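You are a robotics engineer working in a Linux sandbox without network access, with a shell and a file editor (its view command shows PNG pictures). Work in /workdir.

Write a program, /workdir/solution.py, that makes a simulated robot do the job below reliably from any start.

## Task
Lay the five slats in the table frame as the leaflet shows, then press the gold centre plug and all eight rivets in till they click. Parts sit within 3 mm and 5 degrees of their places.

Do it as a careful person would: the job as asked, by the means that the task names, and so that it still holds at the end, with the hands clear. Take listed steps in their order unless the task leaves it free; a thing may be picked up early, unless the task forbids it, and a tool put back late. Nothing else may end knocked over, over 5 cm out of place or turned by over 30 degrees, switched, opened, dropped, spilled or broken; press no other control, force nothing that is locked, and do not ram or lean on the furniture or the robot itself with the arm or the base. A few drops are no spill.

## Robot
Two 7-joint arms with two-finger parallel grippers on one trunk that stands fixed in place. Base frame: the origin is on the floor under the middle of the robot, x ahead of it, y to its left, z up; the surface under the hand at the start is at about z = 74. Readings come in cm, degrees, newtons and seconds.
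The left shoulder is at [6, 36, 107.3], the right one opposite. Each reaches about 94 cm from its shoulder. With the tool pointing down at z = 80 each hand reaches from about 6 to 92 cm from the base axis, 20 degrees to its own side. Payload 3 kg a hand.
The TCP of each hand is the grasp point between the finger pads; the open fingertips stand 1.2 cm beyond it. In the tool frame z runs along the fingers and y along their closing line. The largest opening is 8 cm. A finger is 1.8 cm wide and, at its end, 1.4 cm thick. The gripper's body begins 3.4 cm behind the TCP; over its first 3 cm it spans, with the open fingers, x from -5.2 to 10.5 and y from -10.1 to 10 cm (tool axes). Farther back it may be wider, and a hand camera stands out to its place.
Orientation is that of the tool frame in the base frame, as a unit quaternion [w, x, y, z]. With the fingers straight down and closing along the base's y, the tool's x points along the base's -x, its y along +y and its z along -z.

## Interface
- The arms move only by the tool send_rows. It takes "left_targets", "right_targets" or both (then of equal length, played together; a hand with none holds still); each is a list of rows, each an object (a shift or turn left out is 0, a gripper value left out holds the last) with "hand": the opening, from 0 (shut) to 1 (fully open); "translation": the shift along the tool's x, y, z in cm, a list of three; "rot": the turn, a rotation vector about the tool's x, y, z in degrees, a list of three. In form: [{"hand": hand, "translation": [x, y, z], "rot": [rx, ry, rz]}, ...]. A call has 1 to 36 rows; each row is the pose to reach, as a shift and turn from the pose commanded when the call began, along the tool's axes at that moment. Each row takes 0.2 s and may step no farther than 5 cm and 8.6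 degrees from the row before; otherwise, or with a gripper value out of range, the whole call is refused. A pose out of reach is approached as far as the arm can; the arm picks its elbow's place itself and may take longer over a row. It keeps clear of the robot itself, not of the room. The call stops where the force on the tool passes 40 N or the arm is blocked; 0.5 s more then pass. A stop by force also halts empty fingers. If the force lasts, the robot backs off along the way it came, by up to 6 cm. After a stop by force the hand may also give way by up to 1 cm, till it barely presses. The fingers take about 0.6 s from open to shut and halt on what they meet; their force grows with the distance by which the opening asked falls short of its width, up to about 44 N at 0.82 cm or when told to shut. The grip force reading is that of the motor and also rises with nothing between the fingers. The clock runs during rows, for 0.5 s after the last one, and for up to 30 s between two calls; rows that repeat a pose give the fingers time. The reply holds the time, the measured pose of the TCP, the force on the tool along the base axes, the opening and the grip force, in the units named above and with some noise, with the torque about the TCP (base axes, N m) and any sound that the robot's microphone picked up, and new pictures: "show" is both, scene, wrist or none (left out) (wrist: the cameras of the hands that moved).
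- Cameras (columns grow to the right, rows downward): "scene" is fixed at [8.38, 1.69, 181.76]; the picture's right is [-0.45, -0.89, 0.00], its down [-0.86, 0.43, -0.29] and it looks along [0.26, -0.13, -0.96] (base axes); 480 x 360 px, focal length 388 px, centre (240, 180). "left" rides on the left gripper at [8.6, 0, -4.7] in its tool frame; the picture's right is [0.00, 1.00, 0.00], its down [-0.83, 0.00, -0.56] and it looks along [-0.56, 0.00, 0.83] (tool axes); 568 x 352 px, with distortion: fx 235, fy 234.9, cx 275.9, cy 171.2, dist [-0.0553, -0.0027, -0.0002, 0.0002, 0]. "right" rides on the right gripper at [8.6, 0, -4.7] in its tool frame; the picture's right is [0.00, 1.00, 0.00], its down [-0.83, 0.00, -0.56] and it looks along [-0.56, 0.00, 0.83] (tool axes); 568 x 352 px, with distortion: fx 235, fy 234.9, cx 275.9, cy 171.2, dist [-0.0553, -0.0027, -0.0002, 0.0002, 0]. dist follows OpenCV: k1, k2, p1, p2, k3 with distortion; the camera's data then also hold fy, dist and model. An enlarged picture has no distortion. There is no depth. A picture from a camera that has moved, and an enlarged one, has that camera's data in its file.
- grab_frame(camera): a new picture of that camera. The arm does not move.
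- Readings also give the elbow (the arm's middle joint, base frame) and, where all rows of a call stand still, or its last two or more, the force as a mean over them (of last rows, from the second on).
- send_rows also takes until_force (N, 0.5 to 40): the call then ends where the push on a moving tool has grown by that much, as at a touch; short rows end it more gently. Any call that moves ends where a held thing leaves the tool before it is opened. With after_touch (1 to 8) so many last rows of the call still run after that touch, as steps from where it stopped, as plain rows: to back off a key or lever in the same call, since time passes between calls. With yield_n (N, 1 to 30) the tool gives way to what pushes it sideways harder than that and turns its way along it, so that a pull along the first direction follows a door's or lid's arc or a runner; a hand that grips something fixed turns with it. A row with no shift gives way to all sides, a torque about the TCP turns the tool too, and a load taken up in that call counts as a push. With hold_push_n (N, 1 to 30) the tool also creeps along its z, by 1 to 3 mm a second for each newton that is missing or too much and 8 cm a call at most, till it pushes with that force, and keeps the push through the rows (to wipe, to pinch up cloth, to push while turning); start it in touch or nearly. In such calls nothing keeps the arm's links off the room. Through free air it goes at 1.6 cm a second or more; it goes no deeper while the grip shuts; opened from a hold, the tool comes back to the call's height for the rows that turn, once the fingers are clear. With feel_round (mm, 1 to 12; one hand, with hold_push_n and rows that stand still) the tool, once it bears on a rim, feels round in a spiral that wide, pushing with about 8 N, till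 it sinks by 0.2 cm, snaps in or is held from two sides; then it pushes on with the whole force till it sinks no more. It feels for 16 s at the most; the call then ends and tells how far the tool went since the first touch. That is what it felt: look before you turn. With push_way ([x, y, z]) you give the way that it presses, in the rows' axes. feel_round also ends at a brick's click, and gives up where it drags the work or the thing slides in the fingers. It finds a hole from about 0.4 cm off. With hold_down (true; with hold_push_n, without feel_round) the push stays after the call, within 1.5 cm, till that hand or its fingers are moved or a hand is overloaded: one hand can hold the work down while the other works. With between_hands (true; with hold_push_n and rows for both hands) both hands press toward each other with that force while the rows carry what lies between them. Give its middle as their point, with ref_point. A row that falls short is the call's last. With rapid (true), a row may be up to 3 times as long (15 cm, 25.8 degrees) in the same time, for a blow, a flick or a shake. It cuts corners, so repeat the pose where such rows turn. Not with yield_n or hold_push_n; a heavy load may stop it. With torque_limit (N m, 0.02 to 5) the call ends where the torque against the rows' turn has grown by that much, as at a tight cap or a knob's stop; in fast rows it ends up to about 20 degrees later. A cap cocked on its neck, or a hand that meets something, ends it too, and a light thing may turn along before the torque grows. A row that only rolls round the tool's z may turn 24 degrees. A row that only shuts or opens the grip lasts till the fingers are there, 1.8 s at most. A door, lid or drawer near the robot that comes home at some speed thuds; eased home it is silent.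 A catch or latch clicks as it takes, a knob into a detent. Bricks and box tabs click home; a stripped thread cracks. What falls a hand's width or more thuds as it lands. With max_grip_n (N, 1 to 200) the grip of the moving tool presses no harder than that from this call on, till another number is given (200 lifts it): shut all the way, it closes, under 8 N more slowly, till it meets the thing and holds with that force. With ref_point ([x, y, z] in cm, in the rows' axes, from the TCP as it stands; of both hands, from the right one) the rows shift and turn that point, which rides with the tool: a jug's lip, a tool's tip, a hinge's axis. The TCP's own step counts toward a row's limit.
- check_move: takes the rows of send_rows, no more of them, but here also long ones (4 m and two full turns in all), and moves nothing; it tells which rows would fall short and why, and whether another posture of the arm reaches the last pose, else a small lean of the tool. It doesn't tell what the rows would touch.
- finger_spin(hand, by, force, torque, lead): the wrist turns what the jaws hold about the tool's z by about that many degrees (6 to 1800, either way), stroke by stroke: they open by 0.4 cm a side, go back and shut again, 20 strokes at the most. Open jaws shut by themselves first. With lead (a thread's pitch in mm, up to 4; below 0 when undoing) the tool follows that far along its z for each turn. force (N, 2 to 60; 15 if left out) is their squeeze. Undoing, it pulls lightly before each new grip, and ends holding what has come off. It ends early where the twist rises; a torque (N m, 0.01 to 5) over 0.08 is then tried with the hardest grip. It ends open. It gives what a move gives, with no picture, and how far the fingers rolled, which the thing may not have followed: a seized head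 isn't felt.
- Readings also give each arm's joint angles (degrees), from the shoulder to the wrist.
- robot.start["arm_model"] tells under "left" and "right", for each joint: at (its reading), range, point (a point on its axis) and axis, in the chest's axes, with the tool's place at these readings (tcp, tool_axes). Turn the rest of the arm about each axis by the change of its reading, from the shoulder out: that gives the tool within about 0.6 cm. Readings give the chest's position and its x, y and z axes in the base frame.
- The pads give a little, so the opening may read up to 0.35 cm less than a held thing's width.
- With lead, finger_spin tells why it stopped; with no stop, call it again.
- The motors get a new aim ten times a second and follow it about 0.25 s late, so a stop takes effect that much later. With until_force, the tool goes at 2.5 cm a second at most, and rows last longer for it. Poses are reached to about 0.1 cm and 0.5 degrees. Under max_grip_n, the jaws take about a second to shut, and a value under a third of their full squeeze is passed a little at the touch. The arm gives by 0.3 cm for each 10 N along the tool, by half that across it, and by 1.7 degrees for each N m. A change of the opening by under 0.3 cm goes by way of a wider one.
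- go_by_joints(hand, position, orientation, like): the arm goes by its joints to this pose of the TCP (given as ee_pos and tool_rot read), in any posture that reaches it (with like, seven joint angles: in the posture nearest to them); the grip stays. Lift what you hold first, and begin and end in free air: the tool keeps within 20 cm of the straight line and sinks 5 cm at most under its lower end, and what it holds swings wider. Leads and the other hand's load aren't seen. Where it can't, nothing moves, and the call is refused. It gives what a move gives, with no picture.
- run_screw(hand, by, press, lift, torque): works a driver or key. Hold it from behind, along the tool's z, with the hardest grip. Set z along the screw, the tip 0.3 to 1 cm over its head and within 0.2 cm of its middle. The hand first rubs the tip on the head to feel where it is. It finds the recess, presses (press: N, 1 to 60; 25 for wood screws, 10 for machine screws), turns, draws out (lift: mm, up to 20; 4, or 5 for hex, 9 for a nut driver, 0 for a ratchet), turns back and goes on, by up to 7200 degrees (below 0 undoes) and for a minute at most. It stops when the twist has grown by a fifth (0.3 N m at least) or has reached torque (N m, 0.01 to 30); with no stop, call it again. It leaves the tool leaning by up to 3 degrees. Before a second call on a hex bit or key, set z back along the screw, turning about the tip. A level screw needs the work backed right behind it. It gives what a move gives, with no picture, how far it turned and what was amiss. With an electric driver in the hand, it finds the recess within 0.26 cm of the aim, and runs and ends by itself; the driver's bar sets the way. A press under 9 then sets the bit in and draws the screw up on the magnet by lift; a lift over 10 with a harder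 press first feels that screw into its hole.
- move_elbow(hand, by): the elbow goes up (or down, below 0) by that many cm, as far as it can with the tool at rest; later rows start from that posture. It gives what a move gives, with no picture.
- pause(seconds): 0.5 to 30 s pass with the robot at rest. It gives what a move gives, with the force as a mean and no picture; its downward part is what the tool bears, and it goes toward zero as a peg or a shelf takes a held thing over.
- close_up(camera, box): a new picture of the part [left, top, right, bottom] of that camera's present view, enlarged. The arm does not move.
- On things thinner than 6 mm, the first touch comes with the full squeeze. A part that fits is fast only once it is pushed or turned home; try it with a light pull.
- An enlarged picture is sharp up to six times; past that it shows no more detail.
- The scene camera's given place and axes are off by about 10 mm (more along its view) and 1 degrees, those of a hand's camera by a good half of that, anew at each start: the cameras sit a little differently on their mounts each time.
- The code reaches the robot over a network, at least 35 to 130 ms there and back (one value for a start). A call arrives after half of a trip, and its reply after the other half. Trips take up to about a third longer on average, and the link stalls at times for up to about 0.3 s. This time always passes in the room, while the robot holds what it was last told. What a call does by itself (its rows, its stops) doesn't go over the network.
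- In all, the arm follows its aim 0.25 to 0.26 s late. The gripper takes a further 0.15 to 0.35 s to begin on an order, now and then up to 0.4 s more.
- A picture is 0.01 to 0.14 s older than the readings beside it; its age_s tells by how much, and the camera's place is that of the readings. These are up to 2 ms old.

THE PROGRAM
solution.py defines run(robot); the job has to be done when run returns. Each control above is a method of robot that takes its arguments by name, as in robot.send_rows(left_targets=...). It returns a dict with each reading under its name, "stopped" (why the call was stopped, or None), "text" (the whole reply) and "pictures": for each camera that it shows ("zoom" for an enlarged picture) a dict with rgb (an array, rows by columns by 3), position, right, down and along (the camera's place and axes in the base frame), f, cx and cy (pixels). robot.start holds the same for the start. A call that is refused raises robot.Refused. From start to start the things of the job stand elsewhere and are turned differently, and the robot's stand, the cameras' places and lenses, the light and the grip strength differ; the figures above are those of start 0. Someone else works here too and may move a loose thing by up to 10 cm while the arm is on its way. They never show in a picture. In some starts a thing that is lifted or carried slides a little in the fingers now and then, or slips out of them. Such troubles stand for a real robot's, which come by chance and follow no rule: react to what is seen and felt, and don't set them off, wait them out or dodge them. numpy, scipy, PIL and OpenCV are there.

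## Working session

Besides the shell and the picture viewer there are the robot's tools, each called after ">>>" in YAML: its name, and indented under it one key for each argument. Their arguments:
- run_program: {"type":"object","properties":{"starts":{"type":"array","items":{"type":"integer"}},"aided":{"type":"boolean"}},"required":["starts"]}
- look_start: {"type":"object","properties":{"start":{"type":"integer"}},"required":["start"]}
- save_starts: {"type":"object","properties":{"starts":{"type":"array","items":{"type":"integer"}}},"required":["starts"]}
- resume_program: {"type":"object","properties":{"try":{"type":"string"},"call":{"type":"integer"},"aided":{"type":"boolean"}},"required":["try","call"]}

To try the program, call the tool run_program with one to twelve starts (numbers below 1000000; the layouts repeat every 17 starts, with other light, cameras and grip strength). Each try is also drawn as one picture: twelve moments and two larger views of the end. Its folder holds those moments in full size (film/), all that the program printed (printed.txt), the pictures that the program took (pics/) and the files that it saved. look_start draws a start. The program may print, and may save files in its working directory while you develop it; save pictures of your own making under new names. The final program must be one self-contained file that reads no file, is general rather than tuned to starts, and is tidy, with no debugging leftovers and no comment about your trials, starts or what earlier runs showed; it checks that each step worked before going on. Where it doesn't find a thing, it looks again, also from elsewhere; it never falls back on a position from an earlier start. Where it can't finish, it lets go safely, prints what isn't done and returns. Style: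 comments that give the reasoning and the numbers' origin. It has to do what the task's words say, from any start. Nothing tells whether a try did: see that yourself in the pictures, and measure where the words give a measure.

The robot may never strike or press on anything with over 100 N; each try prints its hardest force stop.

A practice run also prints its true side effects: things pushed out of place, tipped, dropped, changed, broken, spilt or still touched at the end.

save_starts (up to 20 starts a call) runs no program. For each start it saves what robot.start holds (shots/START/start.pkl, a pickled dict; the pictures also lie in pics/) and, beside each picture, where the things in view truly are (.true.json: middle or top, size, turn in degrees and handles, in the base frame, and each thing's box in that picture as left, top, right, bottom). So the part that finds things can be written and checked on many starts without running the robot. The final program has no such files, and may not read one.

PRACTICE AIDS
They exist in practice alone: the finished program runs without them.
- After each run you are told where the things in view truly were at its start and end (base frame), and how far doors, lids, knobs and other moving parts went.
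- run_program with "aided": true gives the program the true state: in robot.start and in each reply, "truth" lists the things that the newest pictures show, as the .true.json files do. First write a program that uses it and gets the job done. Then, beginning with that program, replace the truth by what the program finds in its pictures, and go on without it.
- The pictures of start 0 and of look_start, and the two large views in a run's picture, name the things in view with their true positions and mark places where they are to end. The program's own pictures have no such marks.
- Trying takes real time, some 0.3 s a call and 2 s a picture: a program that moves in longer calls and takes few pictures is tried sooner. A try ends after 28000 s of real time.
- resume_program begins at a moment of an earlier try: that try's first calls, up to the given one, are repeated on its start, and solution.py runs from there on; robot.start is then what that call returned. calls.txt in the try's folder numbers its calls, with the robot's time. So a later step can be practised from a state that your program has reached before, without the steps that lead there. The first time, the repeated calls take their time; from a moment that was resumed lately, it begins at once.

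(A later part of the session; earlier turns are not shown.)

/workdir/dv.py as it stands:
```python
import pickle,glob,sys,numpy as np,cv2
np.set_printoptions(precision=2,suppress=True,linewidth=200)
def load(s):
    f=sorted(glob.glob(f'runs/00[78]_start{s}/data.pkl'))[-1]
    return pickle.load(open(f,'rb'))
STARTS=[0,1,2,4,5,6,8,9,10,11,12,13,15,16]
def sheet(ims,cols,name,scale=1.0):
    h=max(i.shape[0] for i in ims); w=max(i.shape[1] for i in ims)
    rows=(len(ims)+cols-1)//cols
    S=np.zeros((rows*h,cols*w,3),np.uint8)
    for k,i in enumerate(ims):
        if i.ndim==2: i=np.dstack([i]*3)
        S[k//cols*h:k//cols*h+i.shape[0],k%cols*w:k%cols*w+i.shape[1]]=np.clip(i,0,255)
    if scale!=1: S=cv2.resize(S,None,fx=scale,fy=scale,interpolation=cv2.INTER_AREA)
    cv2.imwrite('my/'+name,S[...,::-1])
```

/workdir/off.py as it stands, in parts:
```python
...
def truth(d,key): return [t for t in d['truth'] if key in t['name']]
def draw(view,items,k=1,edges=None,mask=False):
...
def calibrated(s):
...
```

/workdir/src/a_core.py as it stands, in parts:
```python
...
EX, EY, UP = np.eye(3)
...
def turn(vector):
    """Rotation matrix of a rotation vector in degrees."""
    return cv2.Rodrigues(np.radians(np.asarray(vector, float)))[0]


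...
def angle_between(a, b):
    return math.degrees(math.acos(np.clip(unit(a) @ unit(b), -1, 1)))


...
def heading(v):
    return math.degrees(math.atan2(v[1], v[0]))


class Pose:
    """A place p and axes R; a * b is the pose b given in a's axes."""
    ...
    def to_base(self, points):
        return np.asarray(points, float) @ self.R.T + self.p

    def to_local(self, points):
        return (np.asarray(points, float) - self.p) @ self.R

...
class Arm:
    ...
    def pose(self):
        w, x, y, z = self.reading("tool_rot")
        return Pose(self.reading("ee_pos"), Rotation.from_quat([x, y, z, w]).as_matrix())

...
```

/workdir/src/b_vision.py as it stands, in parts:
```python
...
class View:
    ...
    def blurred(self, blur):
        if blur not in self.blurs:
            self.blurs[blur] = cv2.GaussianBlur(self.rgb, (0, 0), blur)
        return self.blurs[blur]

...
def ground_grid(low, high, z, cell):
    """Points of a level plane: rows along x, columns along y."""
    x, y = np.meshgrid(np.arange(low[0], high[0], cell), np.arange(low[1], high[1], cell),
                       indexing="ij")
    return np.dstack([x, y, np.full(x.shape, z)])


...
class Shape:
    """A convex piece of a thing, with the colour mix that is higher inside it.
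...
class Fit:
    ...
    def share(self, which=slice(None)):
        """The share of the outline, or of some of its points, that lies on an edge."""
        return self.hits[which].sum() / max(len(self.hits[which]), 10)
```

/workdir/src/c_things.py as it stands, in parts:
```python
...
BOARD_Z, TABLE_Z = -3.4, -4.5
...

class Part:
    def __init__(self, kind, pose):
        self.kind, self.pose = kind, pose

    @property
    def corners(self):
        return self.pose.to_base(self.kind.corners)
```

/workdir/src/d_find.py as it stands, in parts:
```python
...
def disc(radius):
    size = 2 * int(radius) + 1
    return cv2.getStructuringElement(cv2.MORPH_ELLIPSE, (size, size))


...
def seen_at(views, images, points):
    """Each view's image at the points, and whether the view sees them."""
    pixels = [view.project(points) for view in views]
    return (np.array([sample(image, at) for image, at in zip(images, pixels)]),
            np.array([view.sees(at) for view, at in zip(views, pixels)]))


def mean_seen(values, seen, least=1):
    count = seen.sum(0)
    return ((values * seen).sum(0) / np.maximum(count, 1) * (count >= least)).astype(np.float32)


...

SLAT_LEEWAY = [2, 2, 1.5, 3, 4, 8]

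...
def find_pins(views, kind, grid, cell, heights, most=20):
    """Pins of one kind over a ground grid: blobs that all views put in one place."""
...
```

View /workdir/my/a.png

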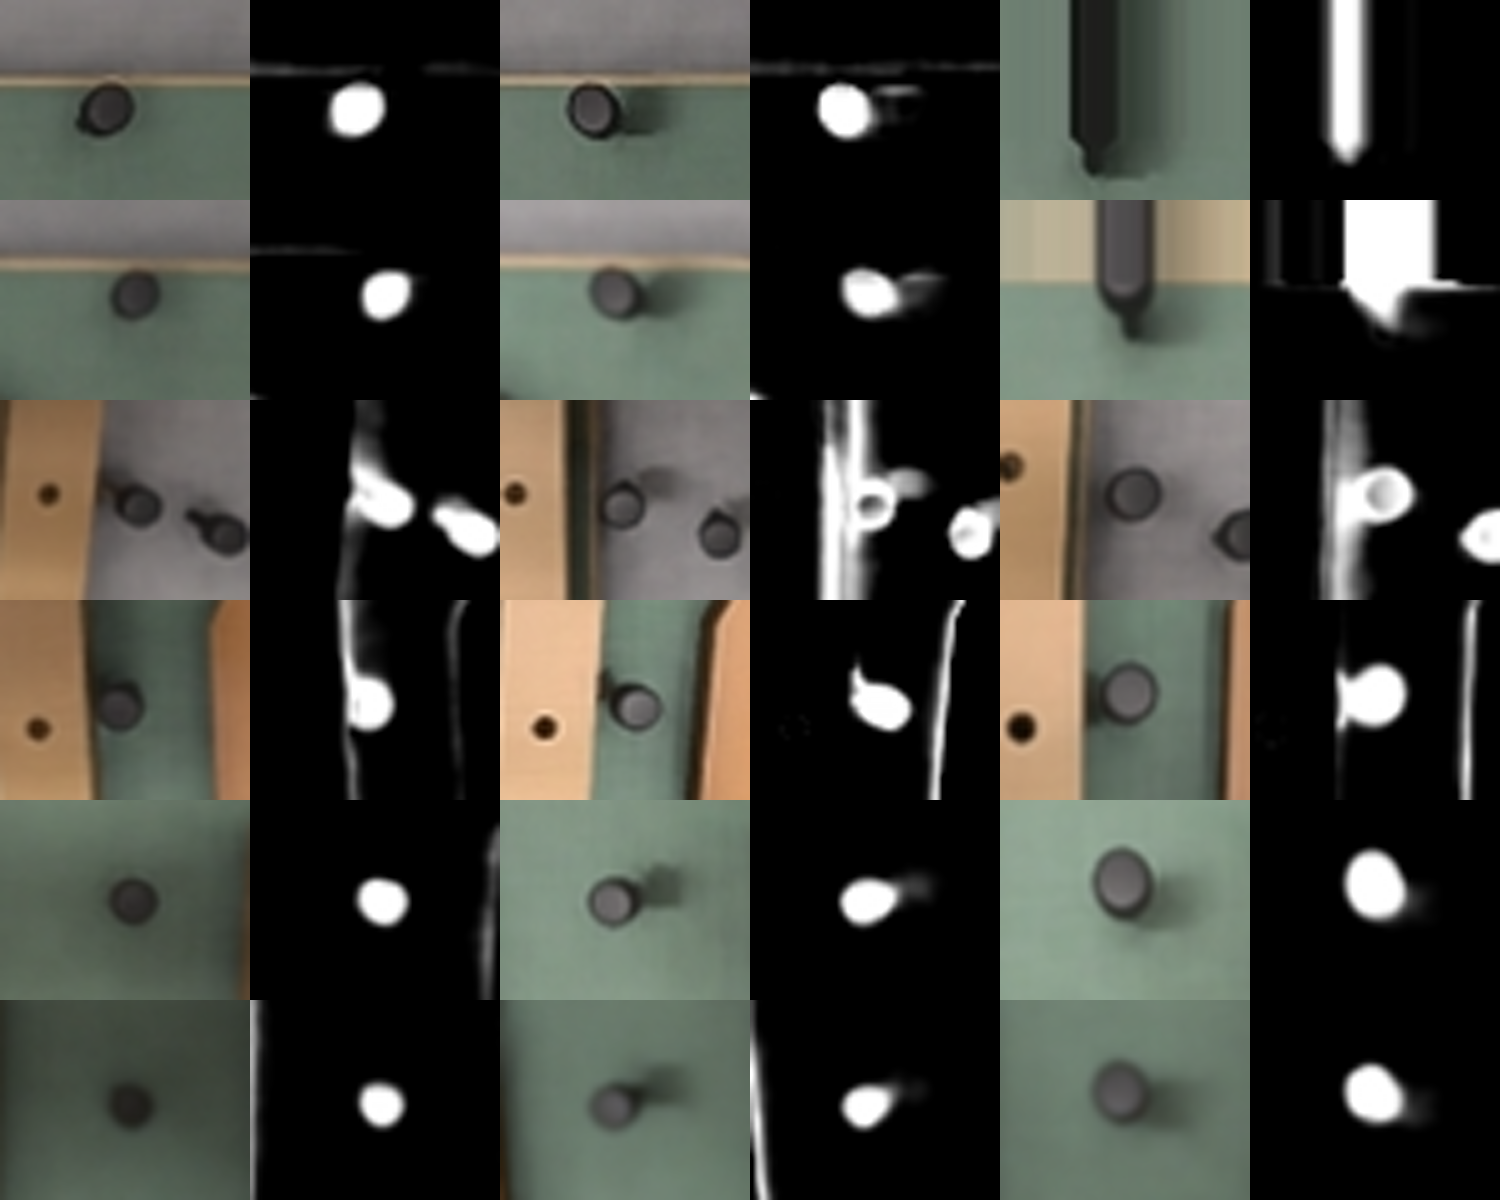

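```bash
cd /workdir && cat > t17.py <<'EOF'
from off import *
import time
Q=[];t0=time.time()
for s in STARTS:
    d,arms,V=calibrated(s)
    for kind in (PLUG,RIVET):
        for t in truth(d,kind.name):
            vs=[v for v in V if v.tag=='%s %.1f %.1f'%(t['name'],*t['centre'][:2])]
            if len(vs)<2: print(s,'views',len(vs)); continue
            c=np.array(t['centre']); g=ground_grid(c-3,c+3,74,.15)
            P=find_pins(vs,kind,g,.15,np.arange(.7,4.3,.3),most=3)
            if not P: print(s,'MISS',t['centre']); continue
            p=min(P,key=lambda p:np.linalg.norm(p.pose.p-c)); e=p.pose.to_base([0,0,-1])-c; tl=angle_between(p.pose.R[:,2],UP)
            Q.append(np.r_[p.q,e,tl-t['tilt']])
            if np.linalg.norm(e)>.17 or abs(tl-t['tilt'])>2 or p.q[1]<.8 or t['tilt']: print(s,kind.name,len(P),np.array(p.q),e,'%.1f'%tl,t['tilt'])
print(np.percentile(Q,[0,5,50,95,100],axis=0),time.time()-t0)
ims=[]
for s in [0,6,8,16]:
    d,arms,V=calibrated(s); F=arms['left'].F; t=truth(d,'leaflet')[0]; print(t['centre']-F.p,t['yaw'])
    L=Pose([*t['centre'][:2],74],turn((t['yaw']+90)*UP))
    for v in [V[0],V[5],[v for v in V if v.tag=='survey' and v.arm.side=='right'][0]]:
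        ims.append(draw(v,[(L,[Shape(PALE,np.array([[-9.65,-21,0],[-9.65,21,0],[0,21,26.5],[0,-21,26.5]]),spacing=.3)])]))
sheet(ims,3,'a.png')
EOF
python3 t17.py
```

```text
0 plug 1 [0.85 0.86] [0.04 0.05 0.07] 2.0 0
1 plug 1 [0.75 0.87] [ 0.04  0.07 -0.01] 4.0 6
6 plug 1 [0.78 0.94] [ 0.02  0.04 -0.03] 69.5 70
6 rivet 1 [0.79 0.79] [-0.03  0.03  0.1 ] 0.2 0
8 views 1
9 rivet 1 [0.76 0.96] [-0.03  0.02  0.02] 55.4 55
9 rivet 1 [0.67 0.75] [ 0.04 -0.04  0.11] 5.2 6
11 views 0
13 rivet 1 [0.71 0.77] [-0.02  0.03  0.05] 0.2 0
15 rivet 2 [0.73 0.99] [-0.06  0.01 -0.01] 47.4 47
16 views 1
16 rivet 1 [0.74 0.95] [3.08 0.49 0.07] 0.3 0
[[ 0.55  0.75 -0.06 -0.04 -0.06 -2.04]
 [ 0.67  0.86 -0.05 -0.02 -0.02  0.06]
 [ 0.76  0.97  0.    0.01  0.05  0.22]
 [ 0.85  1.    0.04  0.05  0.1   0.9 ]
 [ 0.91  1.    3.08  0.49  0.16  2.03]] 40.315714836120605
[31.34  6.06  8.84] -84.0
[31.41 -0.93  8.8 ] -87.0
[31.72  1.5   8.85] -94.0
[32.9  -2.71  8.84] -91.0
```

View /workdir/my/a.png

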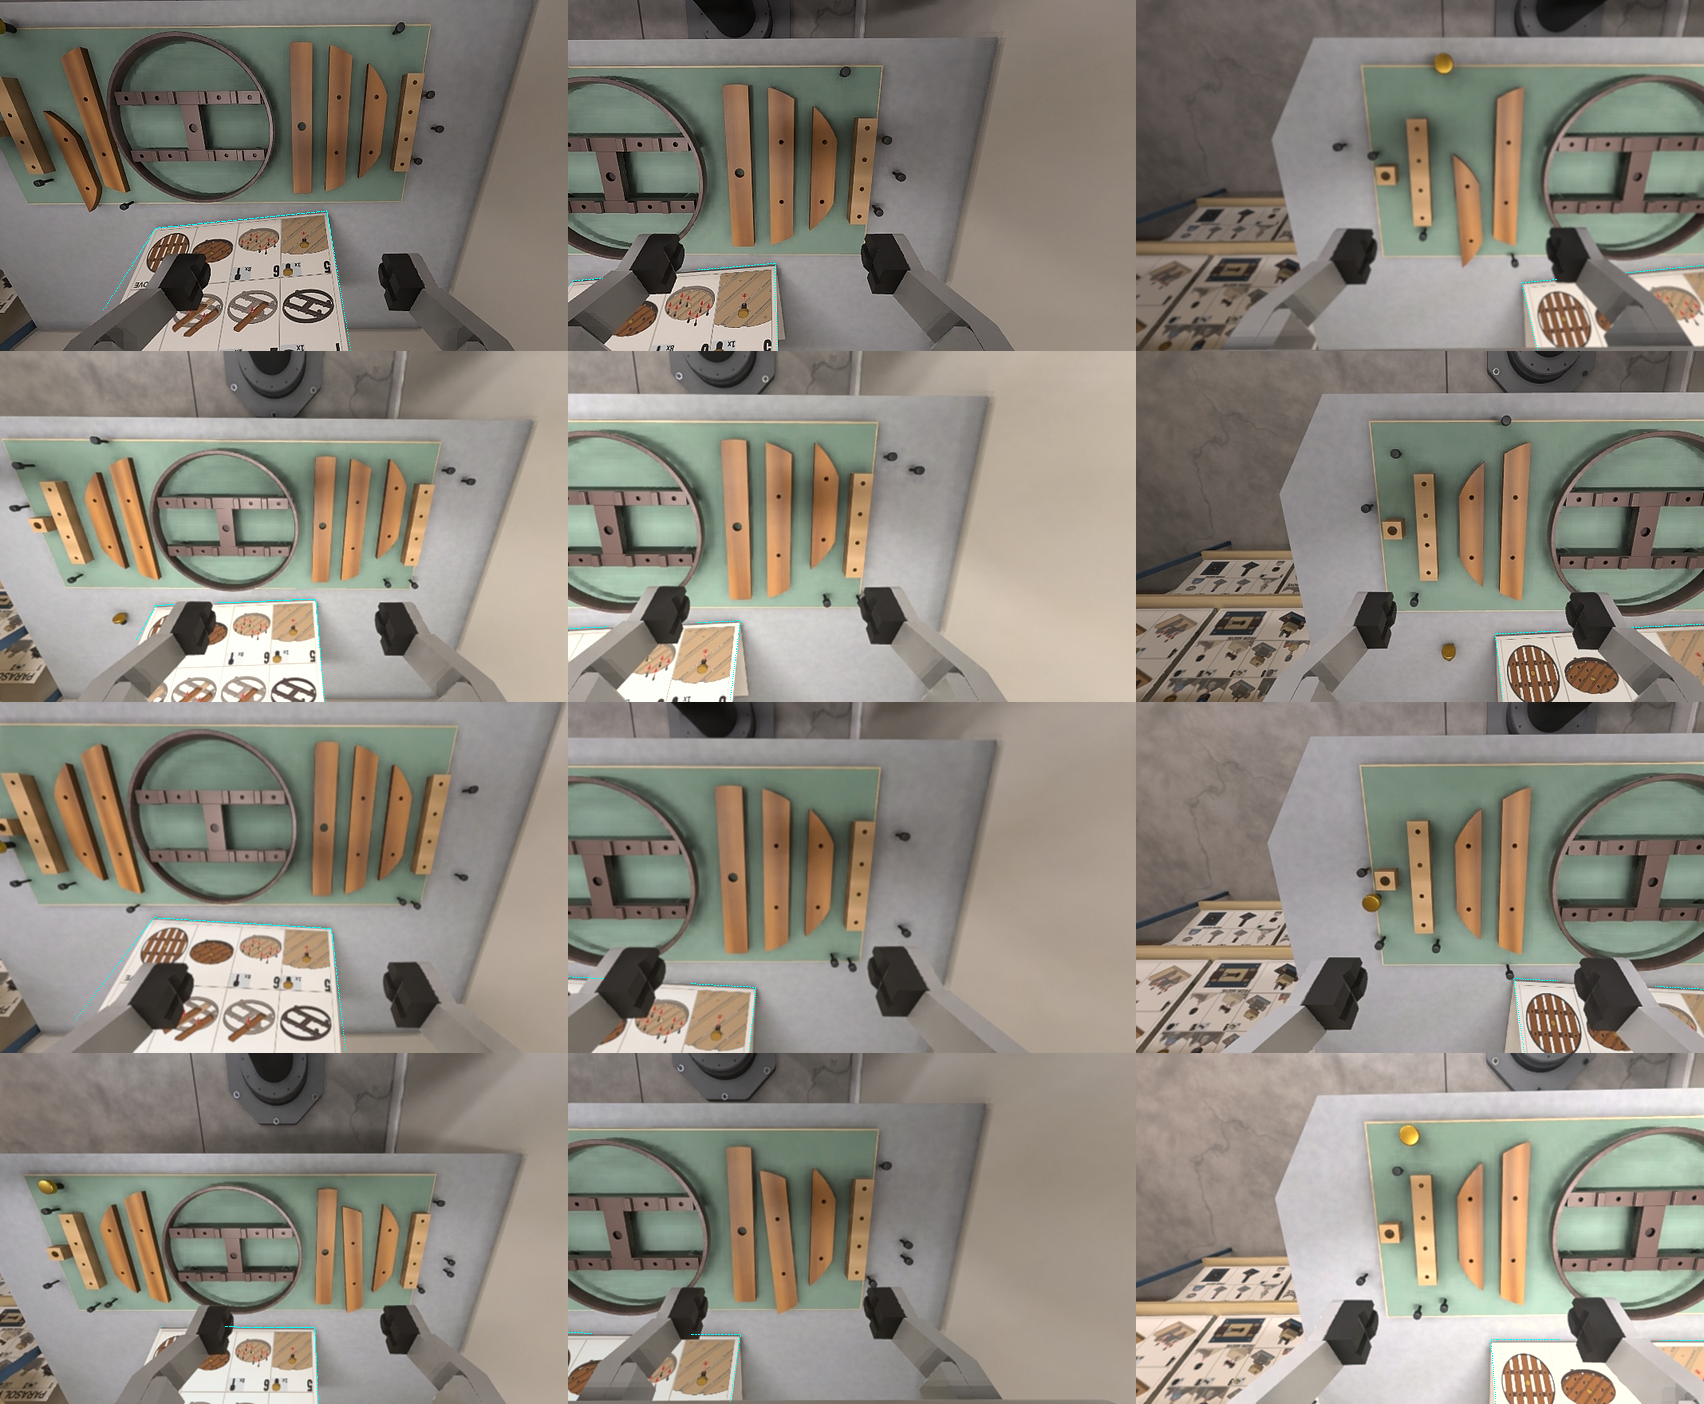

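```bash
cd /workdir && cat > t18.py <<'EOF'
from off import *
import time
face=np.array([[-9.65,-21,0],[-9.65,21,0],[0,21,26.5],[0,-21,26.5]])
sh=[Shape(PALE,face,spacing=1.0)]
for s in STARTS:
    d,arms,V=calibrated(s); F=arms['left'].F; t=truth(d,'leaflet')[0]
    vs=[V[0]]+[v for v in V if v.tag=='survey' and v.arm.side=='left']; out=[]
    for dx,dy in[(0,0),(8,0),(-8,0),(0,10),(0,-10)]:
        f=Fit(vs,F*Pose([31+dx,dy,TABLE_Z]),sh,[10,10,0,0,0,15],8)
        out.append('%.1f/%.2f'%(np.linalg.norm((f.pose.p-t['centre'])[:2])+abs(heading(f.pose.R[:,0])-t['yaw']-90)*.3,f.share()))
    print(s,out)
EOF
python3 t18.py
```

```text
0 ['6.2/0.18', '12.5/0.23', '13.9/0.38', '6.6/0.43', '16.6/0.21']Traceback (most recent call last):
  File "/workdir/t18.py", line 6, in <module>
    d,arms,V=calibrated(s); F=arms['left'].F; t=truth(d,'leaflet')[0]
                                                ~~~~~~~~~~~~~~~~~~^^^
IndexError: list index out of range
```

```bash
cd /workdir && python3 - <<'EOF'
p='src/c_things.py'; s=open(p).read()
s=s.replace('''

class Part:''','''
# The leaflet is a tent card; its origin is the middle of its footprint.
LEAFLET = np.array([[x, y, z] for x, z in ((-9.65, 0), (0, 26.5), (9.65, 0)) for y in (-21, 21)])


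class Part:''')
open(p,'w').write(s)
p='src/d_find.py'; s=open(p).read()
s=s.replace('''SLAT_LEEWAY =''','''def find_leaflet(views, board):
    """The white card behind the board: pale inside its front's border, darker outside."""
    def border(inset):
        side = np.linspace(inset / 28, 0.6, 8)[:, None] * [9.65, 0, 26.5] + [-9.65, 0, 0]
        foot = side[0] + np.linspace(-20, 20, 12)[:, None] * EY
        return np.r_[foot, side + (21 - inset) * EY, side - (21 - inset) * EY]

    pale = [np.log(cv2.morphologyEx(view.blurred(0.7)[..., 2], cv2.MORPH_CLOSE, disc(5)) + 1)
            for view in views]
    places = ground_grid((22, -20), (46, 20), TABLE_Z, 0.8).reshape(-1, 1, 3)
    best = (-np.inf, None)
    for yaw in range(-30, 31, 3):
        (inside, seen), (outside, seen_too) = (
            seen_at(views, pale, board.to_base(places + border(inset) @ turn(yaw * UP).T))
            for inset in (0.8, -0.8))
        scores = mean_seen(np.clip(inside - outside, -0.2, 0.2), seen & seen_too).mean(1)
        if scores.max() > best[0]:
            best = (scores.max(), board * Pose(places[scores.argmax(), 0], turn(yaw * UP)))
    return best


SLAT_LEEWAY =''')
open(p,'w').write(s)
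EOF
cat > t18.py <<'EOF'
from off import *
import time
for s in STARTS:
    d,arms,V=calibrated(s); F=arms['left'].F; t=truth(d,'leaflet'); out=[]; t0=time.time()
    for vs in ([V[0]]+[v for v in V if v.tag=='survey' and v.arm.side=='left'],[v for v in V if v.tag=='survey' and v.arm.side=='right'],[V[0]]):
        sc,p=find_leaflet(vs,F)
        out.append('%s %.1f /%.2f'%(((p.p-t[0]['centre'])[:2]).round(1),heading(p.R[:,0])-t[0]['yaw']-90,sc) if t else '%s %.2f'%(F.to_local(p.p),sc))
    print(s,out,'%.1f'%(time.time()-t0))
EOF
python3 t18.py
```

```text
0 ['[0.3 0.4] 0.0 /0.12', '[ -3.7 -26. ] -6.0 /0.09', '[0.3 0.4] 0.0 /0.11'] 1.7
1 ['[27.6 11.2 -4.5] 0.08', '[27.6  0.  -4.5] 0.10', '[27.6  2.4 -4.5] 0.09'] 1.7
2 ['[0.7 0.7] 2.0 /0.10', '[ -5.7 -16.1] -7.0 /0.09', '[-5.7 -0.9] -4.0 /0.10'] 1.9
4 ['[ 1.  -0.2] -2.0 /0.11', '[ -4.6 -17.8] 7.0 /0.08', '[-5.4  4.6] 7.0 /0.11'] 1.7
5 ['[0.3 1. ] 2.0 /0.09', '[-6.9 -2.2] -22.0 /0.09', '[-5.3 20.2] -7.0 /0.09'] 1.8
6 ['[ -3.8 -15.9] -3.0 /0.10', '[ -3.8 -14.3] -6.0 /0.10', '[-3.8 -0.7] -3.0 /0.11'] 1.7
8 ['[0.7 0.1] 1.0 /0.15', '[0.7 0.1] 1.0 /0.09', '[1.5 0.1] -2.0 /0.13'] 1.5
9 ['[0.4 0.1] 1.0 /0.09', '[ -7.6 -11.1] -23.0 /0.09', '[6.8 4.1] -29.0 /0.11'] 1.7
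10 ['[27.6  7.2 -4.5] 0.09', '[ 26.8 -18.4  -4.5] 0.10', '[27.6 -1.6 -4.5] 0.10'] 1.6
11 ['[31.6  1.6 -4.5] 0.12', '[31.6  2.4 -4.5] 0.09', '[32.4  1.6 -4.5] 0.12'] 1.8
12 ['[29.2  4.  -4.5] 0.11', '[ 26.8 -20.   -4.5] 0.09', '[30.8  3.2 -4.5] 0.10'] 1.7
13 ['[-0.   0.3] 1.0 /0.11', '[ -4.8 -27.7] -11.0 /0.09', '[-0.   0.3] 1.0 /0.12'] 1.7
15 ['[ 1.2 -0.1] -2.0 /0.12', '[ 0.4 -0.1] 1.0 /0.10', '[-4.4  1.5] 16.0 /0.12'] 2.1
16 ['[ -5.3 -14.1] 1.0 /0.10', '[ -5.3 -16.5] 1.0 /0.09', '[-5.3 21.1] 4.0 /0.11'] 2.2
```

```bash
cd /workdir && python3 - <<'EOF'
p='src/d_find.py'; s=open(p).read()
a=s.index('def find_leaflet'); b=s.index('SLAT_LEEWAY =')
s=s[:a]+'''def find_leaflet(views, board):
    """The white card behind the board: paler inside its front's border than the table outside."""
    def border(inset):
        side = np.linspace(inset / 28, 0.6, 10)[:, None] * [9.65, 0, 26.5] + [-9.65, 0, 0]
        foot = side[0] + np.linspace(-20, 20, 12)[:, None] * EY
        return np.r_[foot, side + (21 - inset) * EY, side - (21 - inset) * EY]

    # Closing wipes out the print on the card.
    colours = [np.log(cv2.morphologyEx(view.blurred(0.7), cv2.MORPH_CLOSE, disc(3)) + 1)
               for view in views]
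    places = ground_grid((22, -20), (46, 20), TABLE_Z, 0.8).reshape(-1, 1, 3)
    best = (-np.inf, None)
    for yaw in range(-30, 31, 3):
        (inside, seen), (outside, seen_too) = (
            seen_at(views, colours, board.to_base(places + border(inset) @ turn(yaw * UP).T))
            for inset in (0.8, -0.8))
        grey = np.abs(outside[..., 0] - outside[..., 1]) < 0.06
        paler = np.clip(inside.min(-1) - outside.max(-1), -0.2, 0.2) * grey
        scores = mean_seen(paler, seen & seen_too).mean(1)
        if scores.max() > best[0]:
            best = (scores.max(), board * Pose(places[scores.argmax(), 0], turn(yaw * UP)))
    return best


'''+s[b:]
open(p,'w').write(s)
EOF
python3 t18.py
```

```text
0 ['[0.3 0.4] 0.0 /0.10', '[1.1 0.4] 0.0 /0.06', '[0.3 0.4] 0.0 /0.11'] 3.3
1 ['[33.2  0.  -4.5] 0.08', '[32.4  0.  -4.5] 0.07', '[33.2  0.  -4.5] 0.07'] 3.4
2 ['[0.7 0.7] 2.0 /0.10', '[0.7 0.7] 2.0 /0.09', '[0.7 0.7] 2.0 /0.08'] 3.5
4 ['[ 1.  -0.2] -2.0 /0.11', '[1.  4.6] 1.0 /0.05', '[ 1.8 -0.2] -5.0 /0.10'] 3.0
5 ['[0.3 1. ] 2.0 /0.07', '[0.3 0.2] 2.0 /0.08', '[ 1.1 -0.6] -7.0 /0.07'] 3.3
6 ['[0.2 0.1] 0.0 /0.09', '[ 1.  -0.7] -3.0 /0.08', '[1.  0.1] -3.0 /0.09'] 3.1
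8 ['[0.7 0.1] 1.0 /0.15', '[0.7 0.1] 1.0 /0.07', '[0.7 0.1] 1.0 /0.13'] 3.1
9 ['[0.4 0.1] 1.0 /0.07', '[ 1.2 -0.7] -2.0 /0.05', '[-0.4  0.1] -11.0 /0.07'] 3.6
10 ['[32.4 -0.8 -4.5] 0.06', '[32.4 -0.8 -4.5] 0.09', '[27.6 -1.6 -4.5] 0.07'] 3.6
11 ['[31.6  1.6 -4.5] 0.12', '[31.6  1.6 -4.5] 0.06', '[32.4  1.6 -4.5] 0.12'] 3.3
12 ['[30.   3.2 -4.5] 0.09', '[30.   3.2 -4.5] 0.06', '[30.8  3.2 -4.5] 0.09'] 3.5
13 ['[-0.   0.3] 1.0 /0.10', '[ 0.8 -0.5] -2.0 /0.08', '[0.8 0.3] -2.0 /0.12'] 3.4
15 ['[ 1.2 -0.1] -2.0 /0.12', '[ 0.4 -0.1] 1.0 /0.07', '[ 1.2 -0.1] -2.0 /0.12'] 3.6
16 ['[0.3 0.3] 1.0 /0.09', '[0.3 0.3] 1.0 /0.05', '[1.9 1.1] 7.0 /0.07'] 3.7
```

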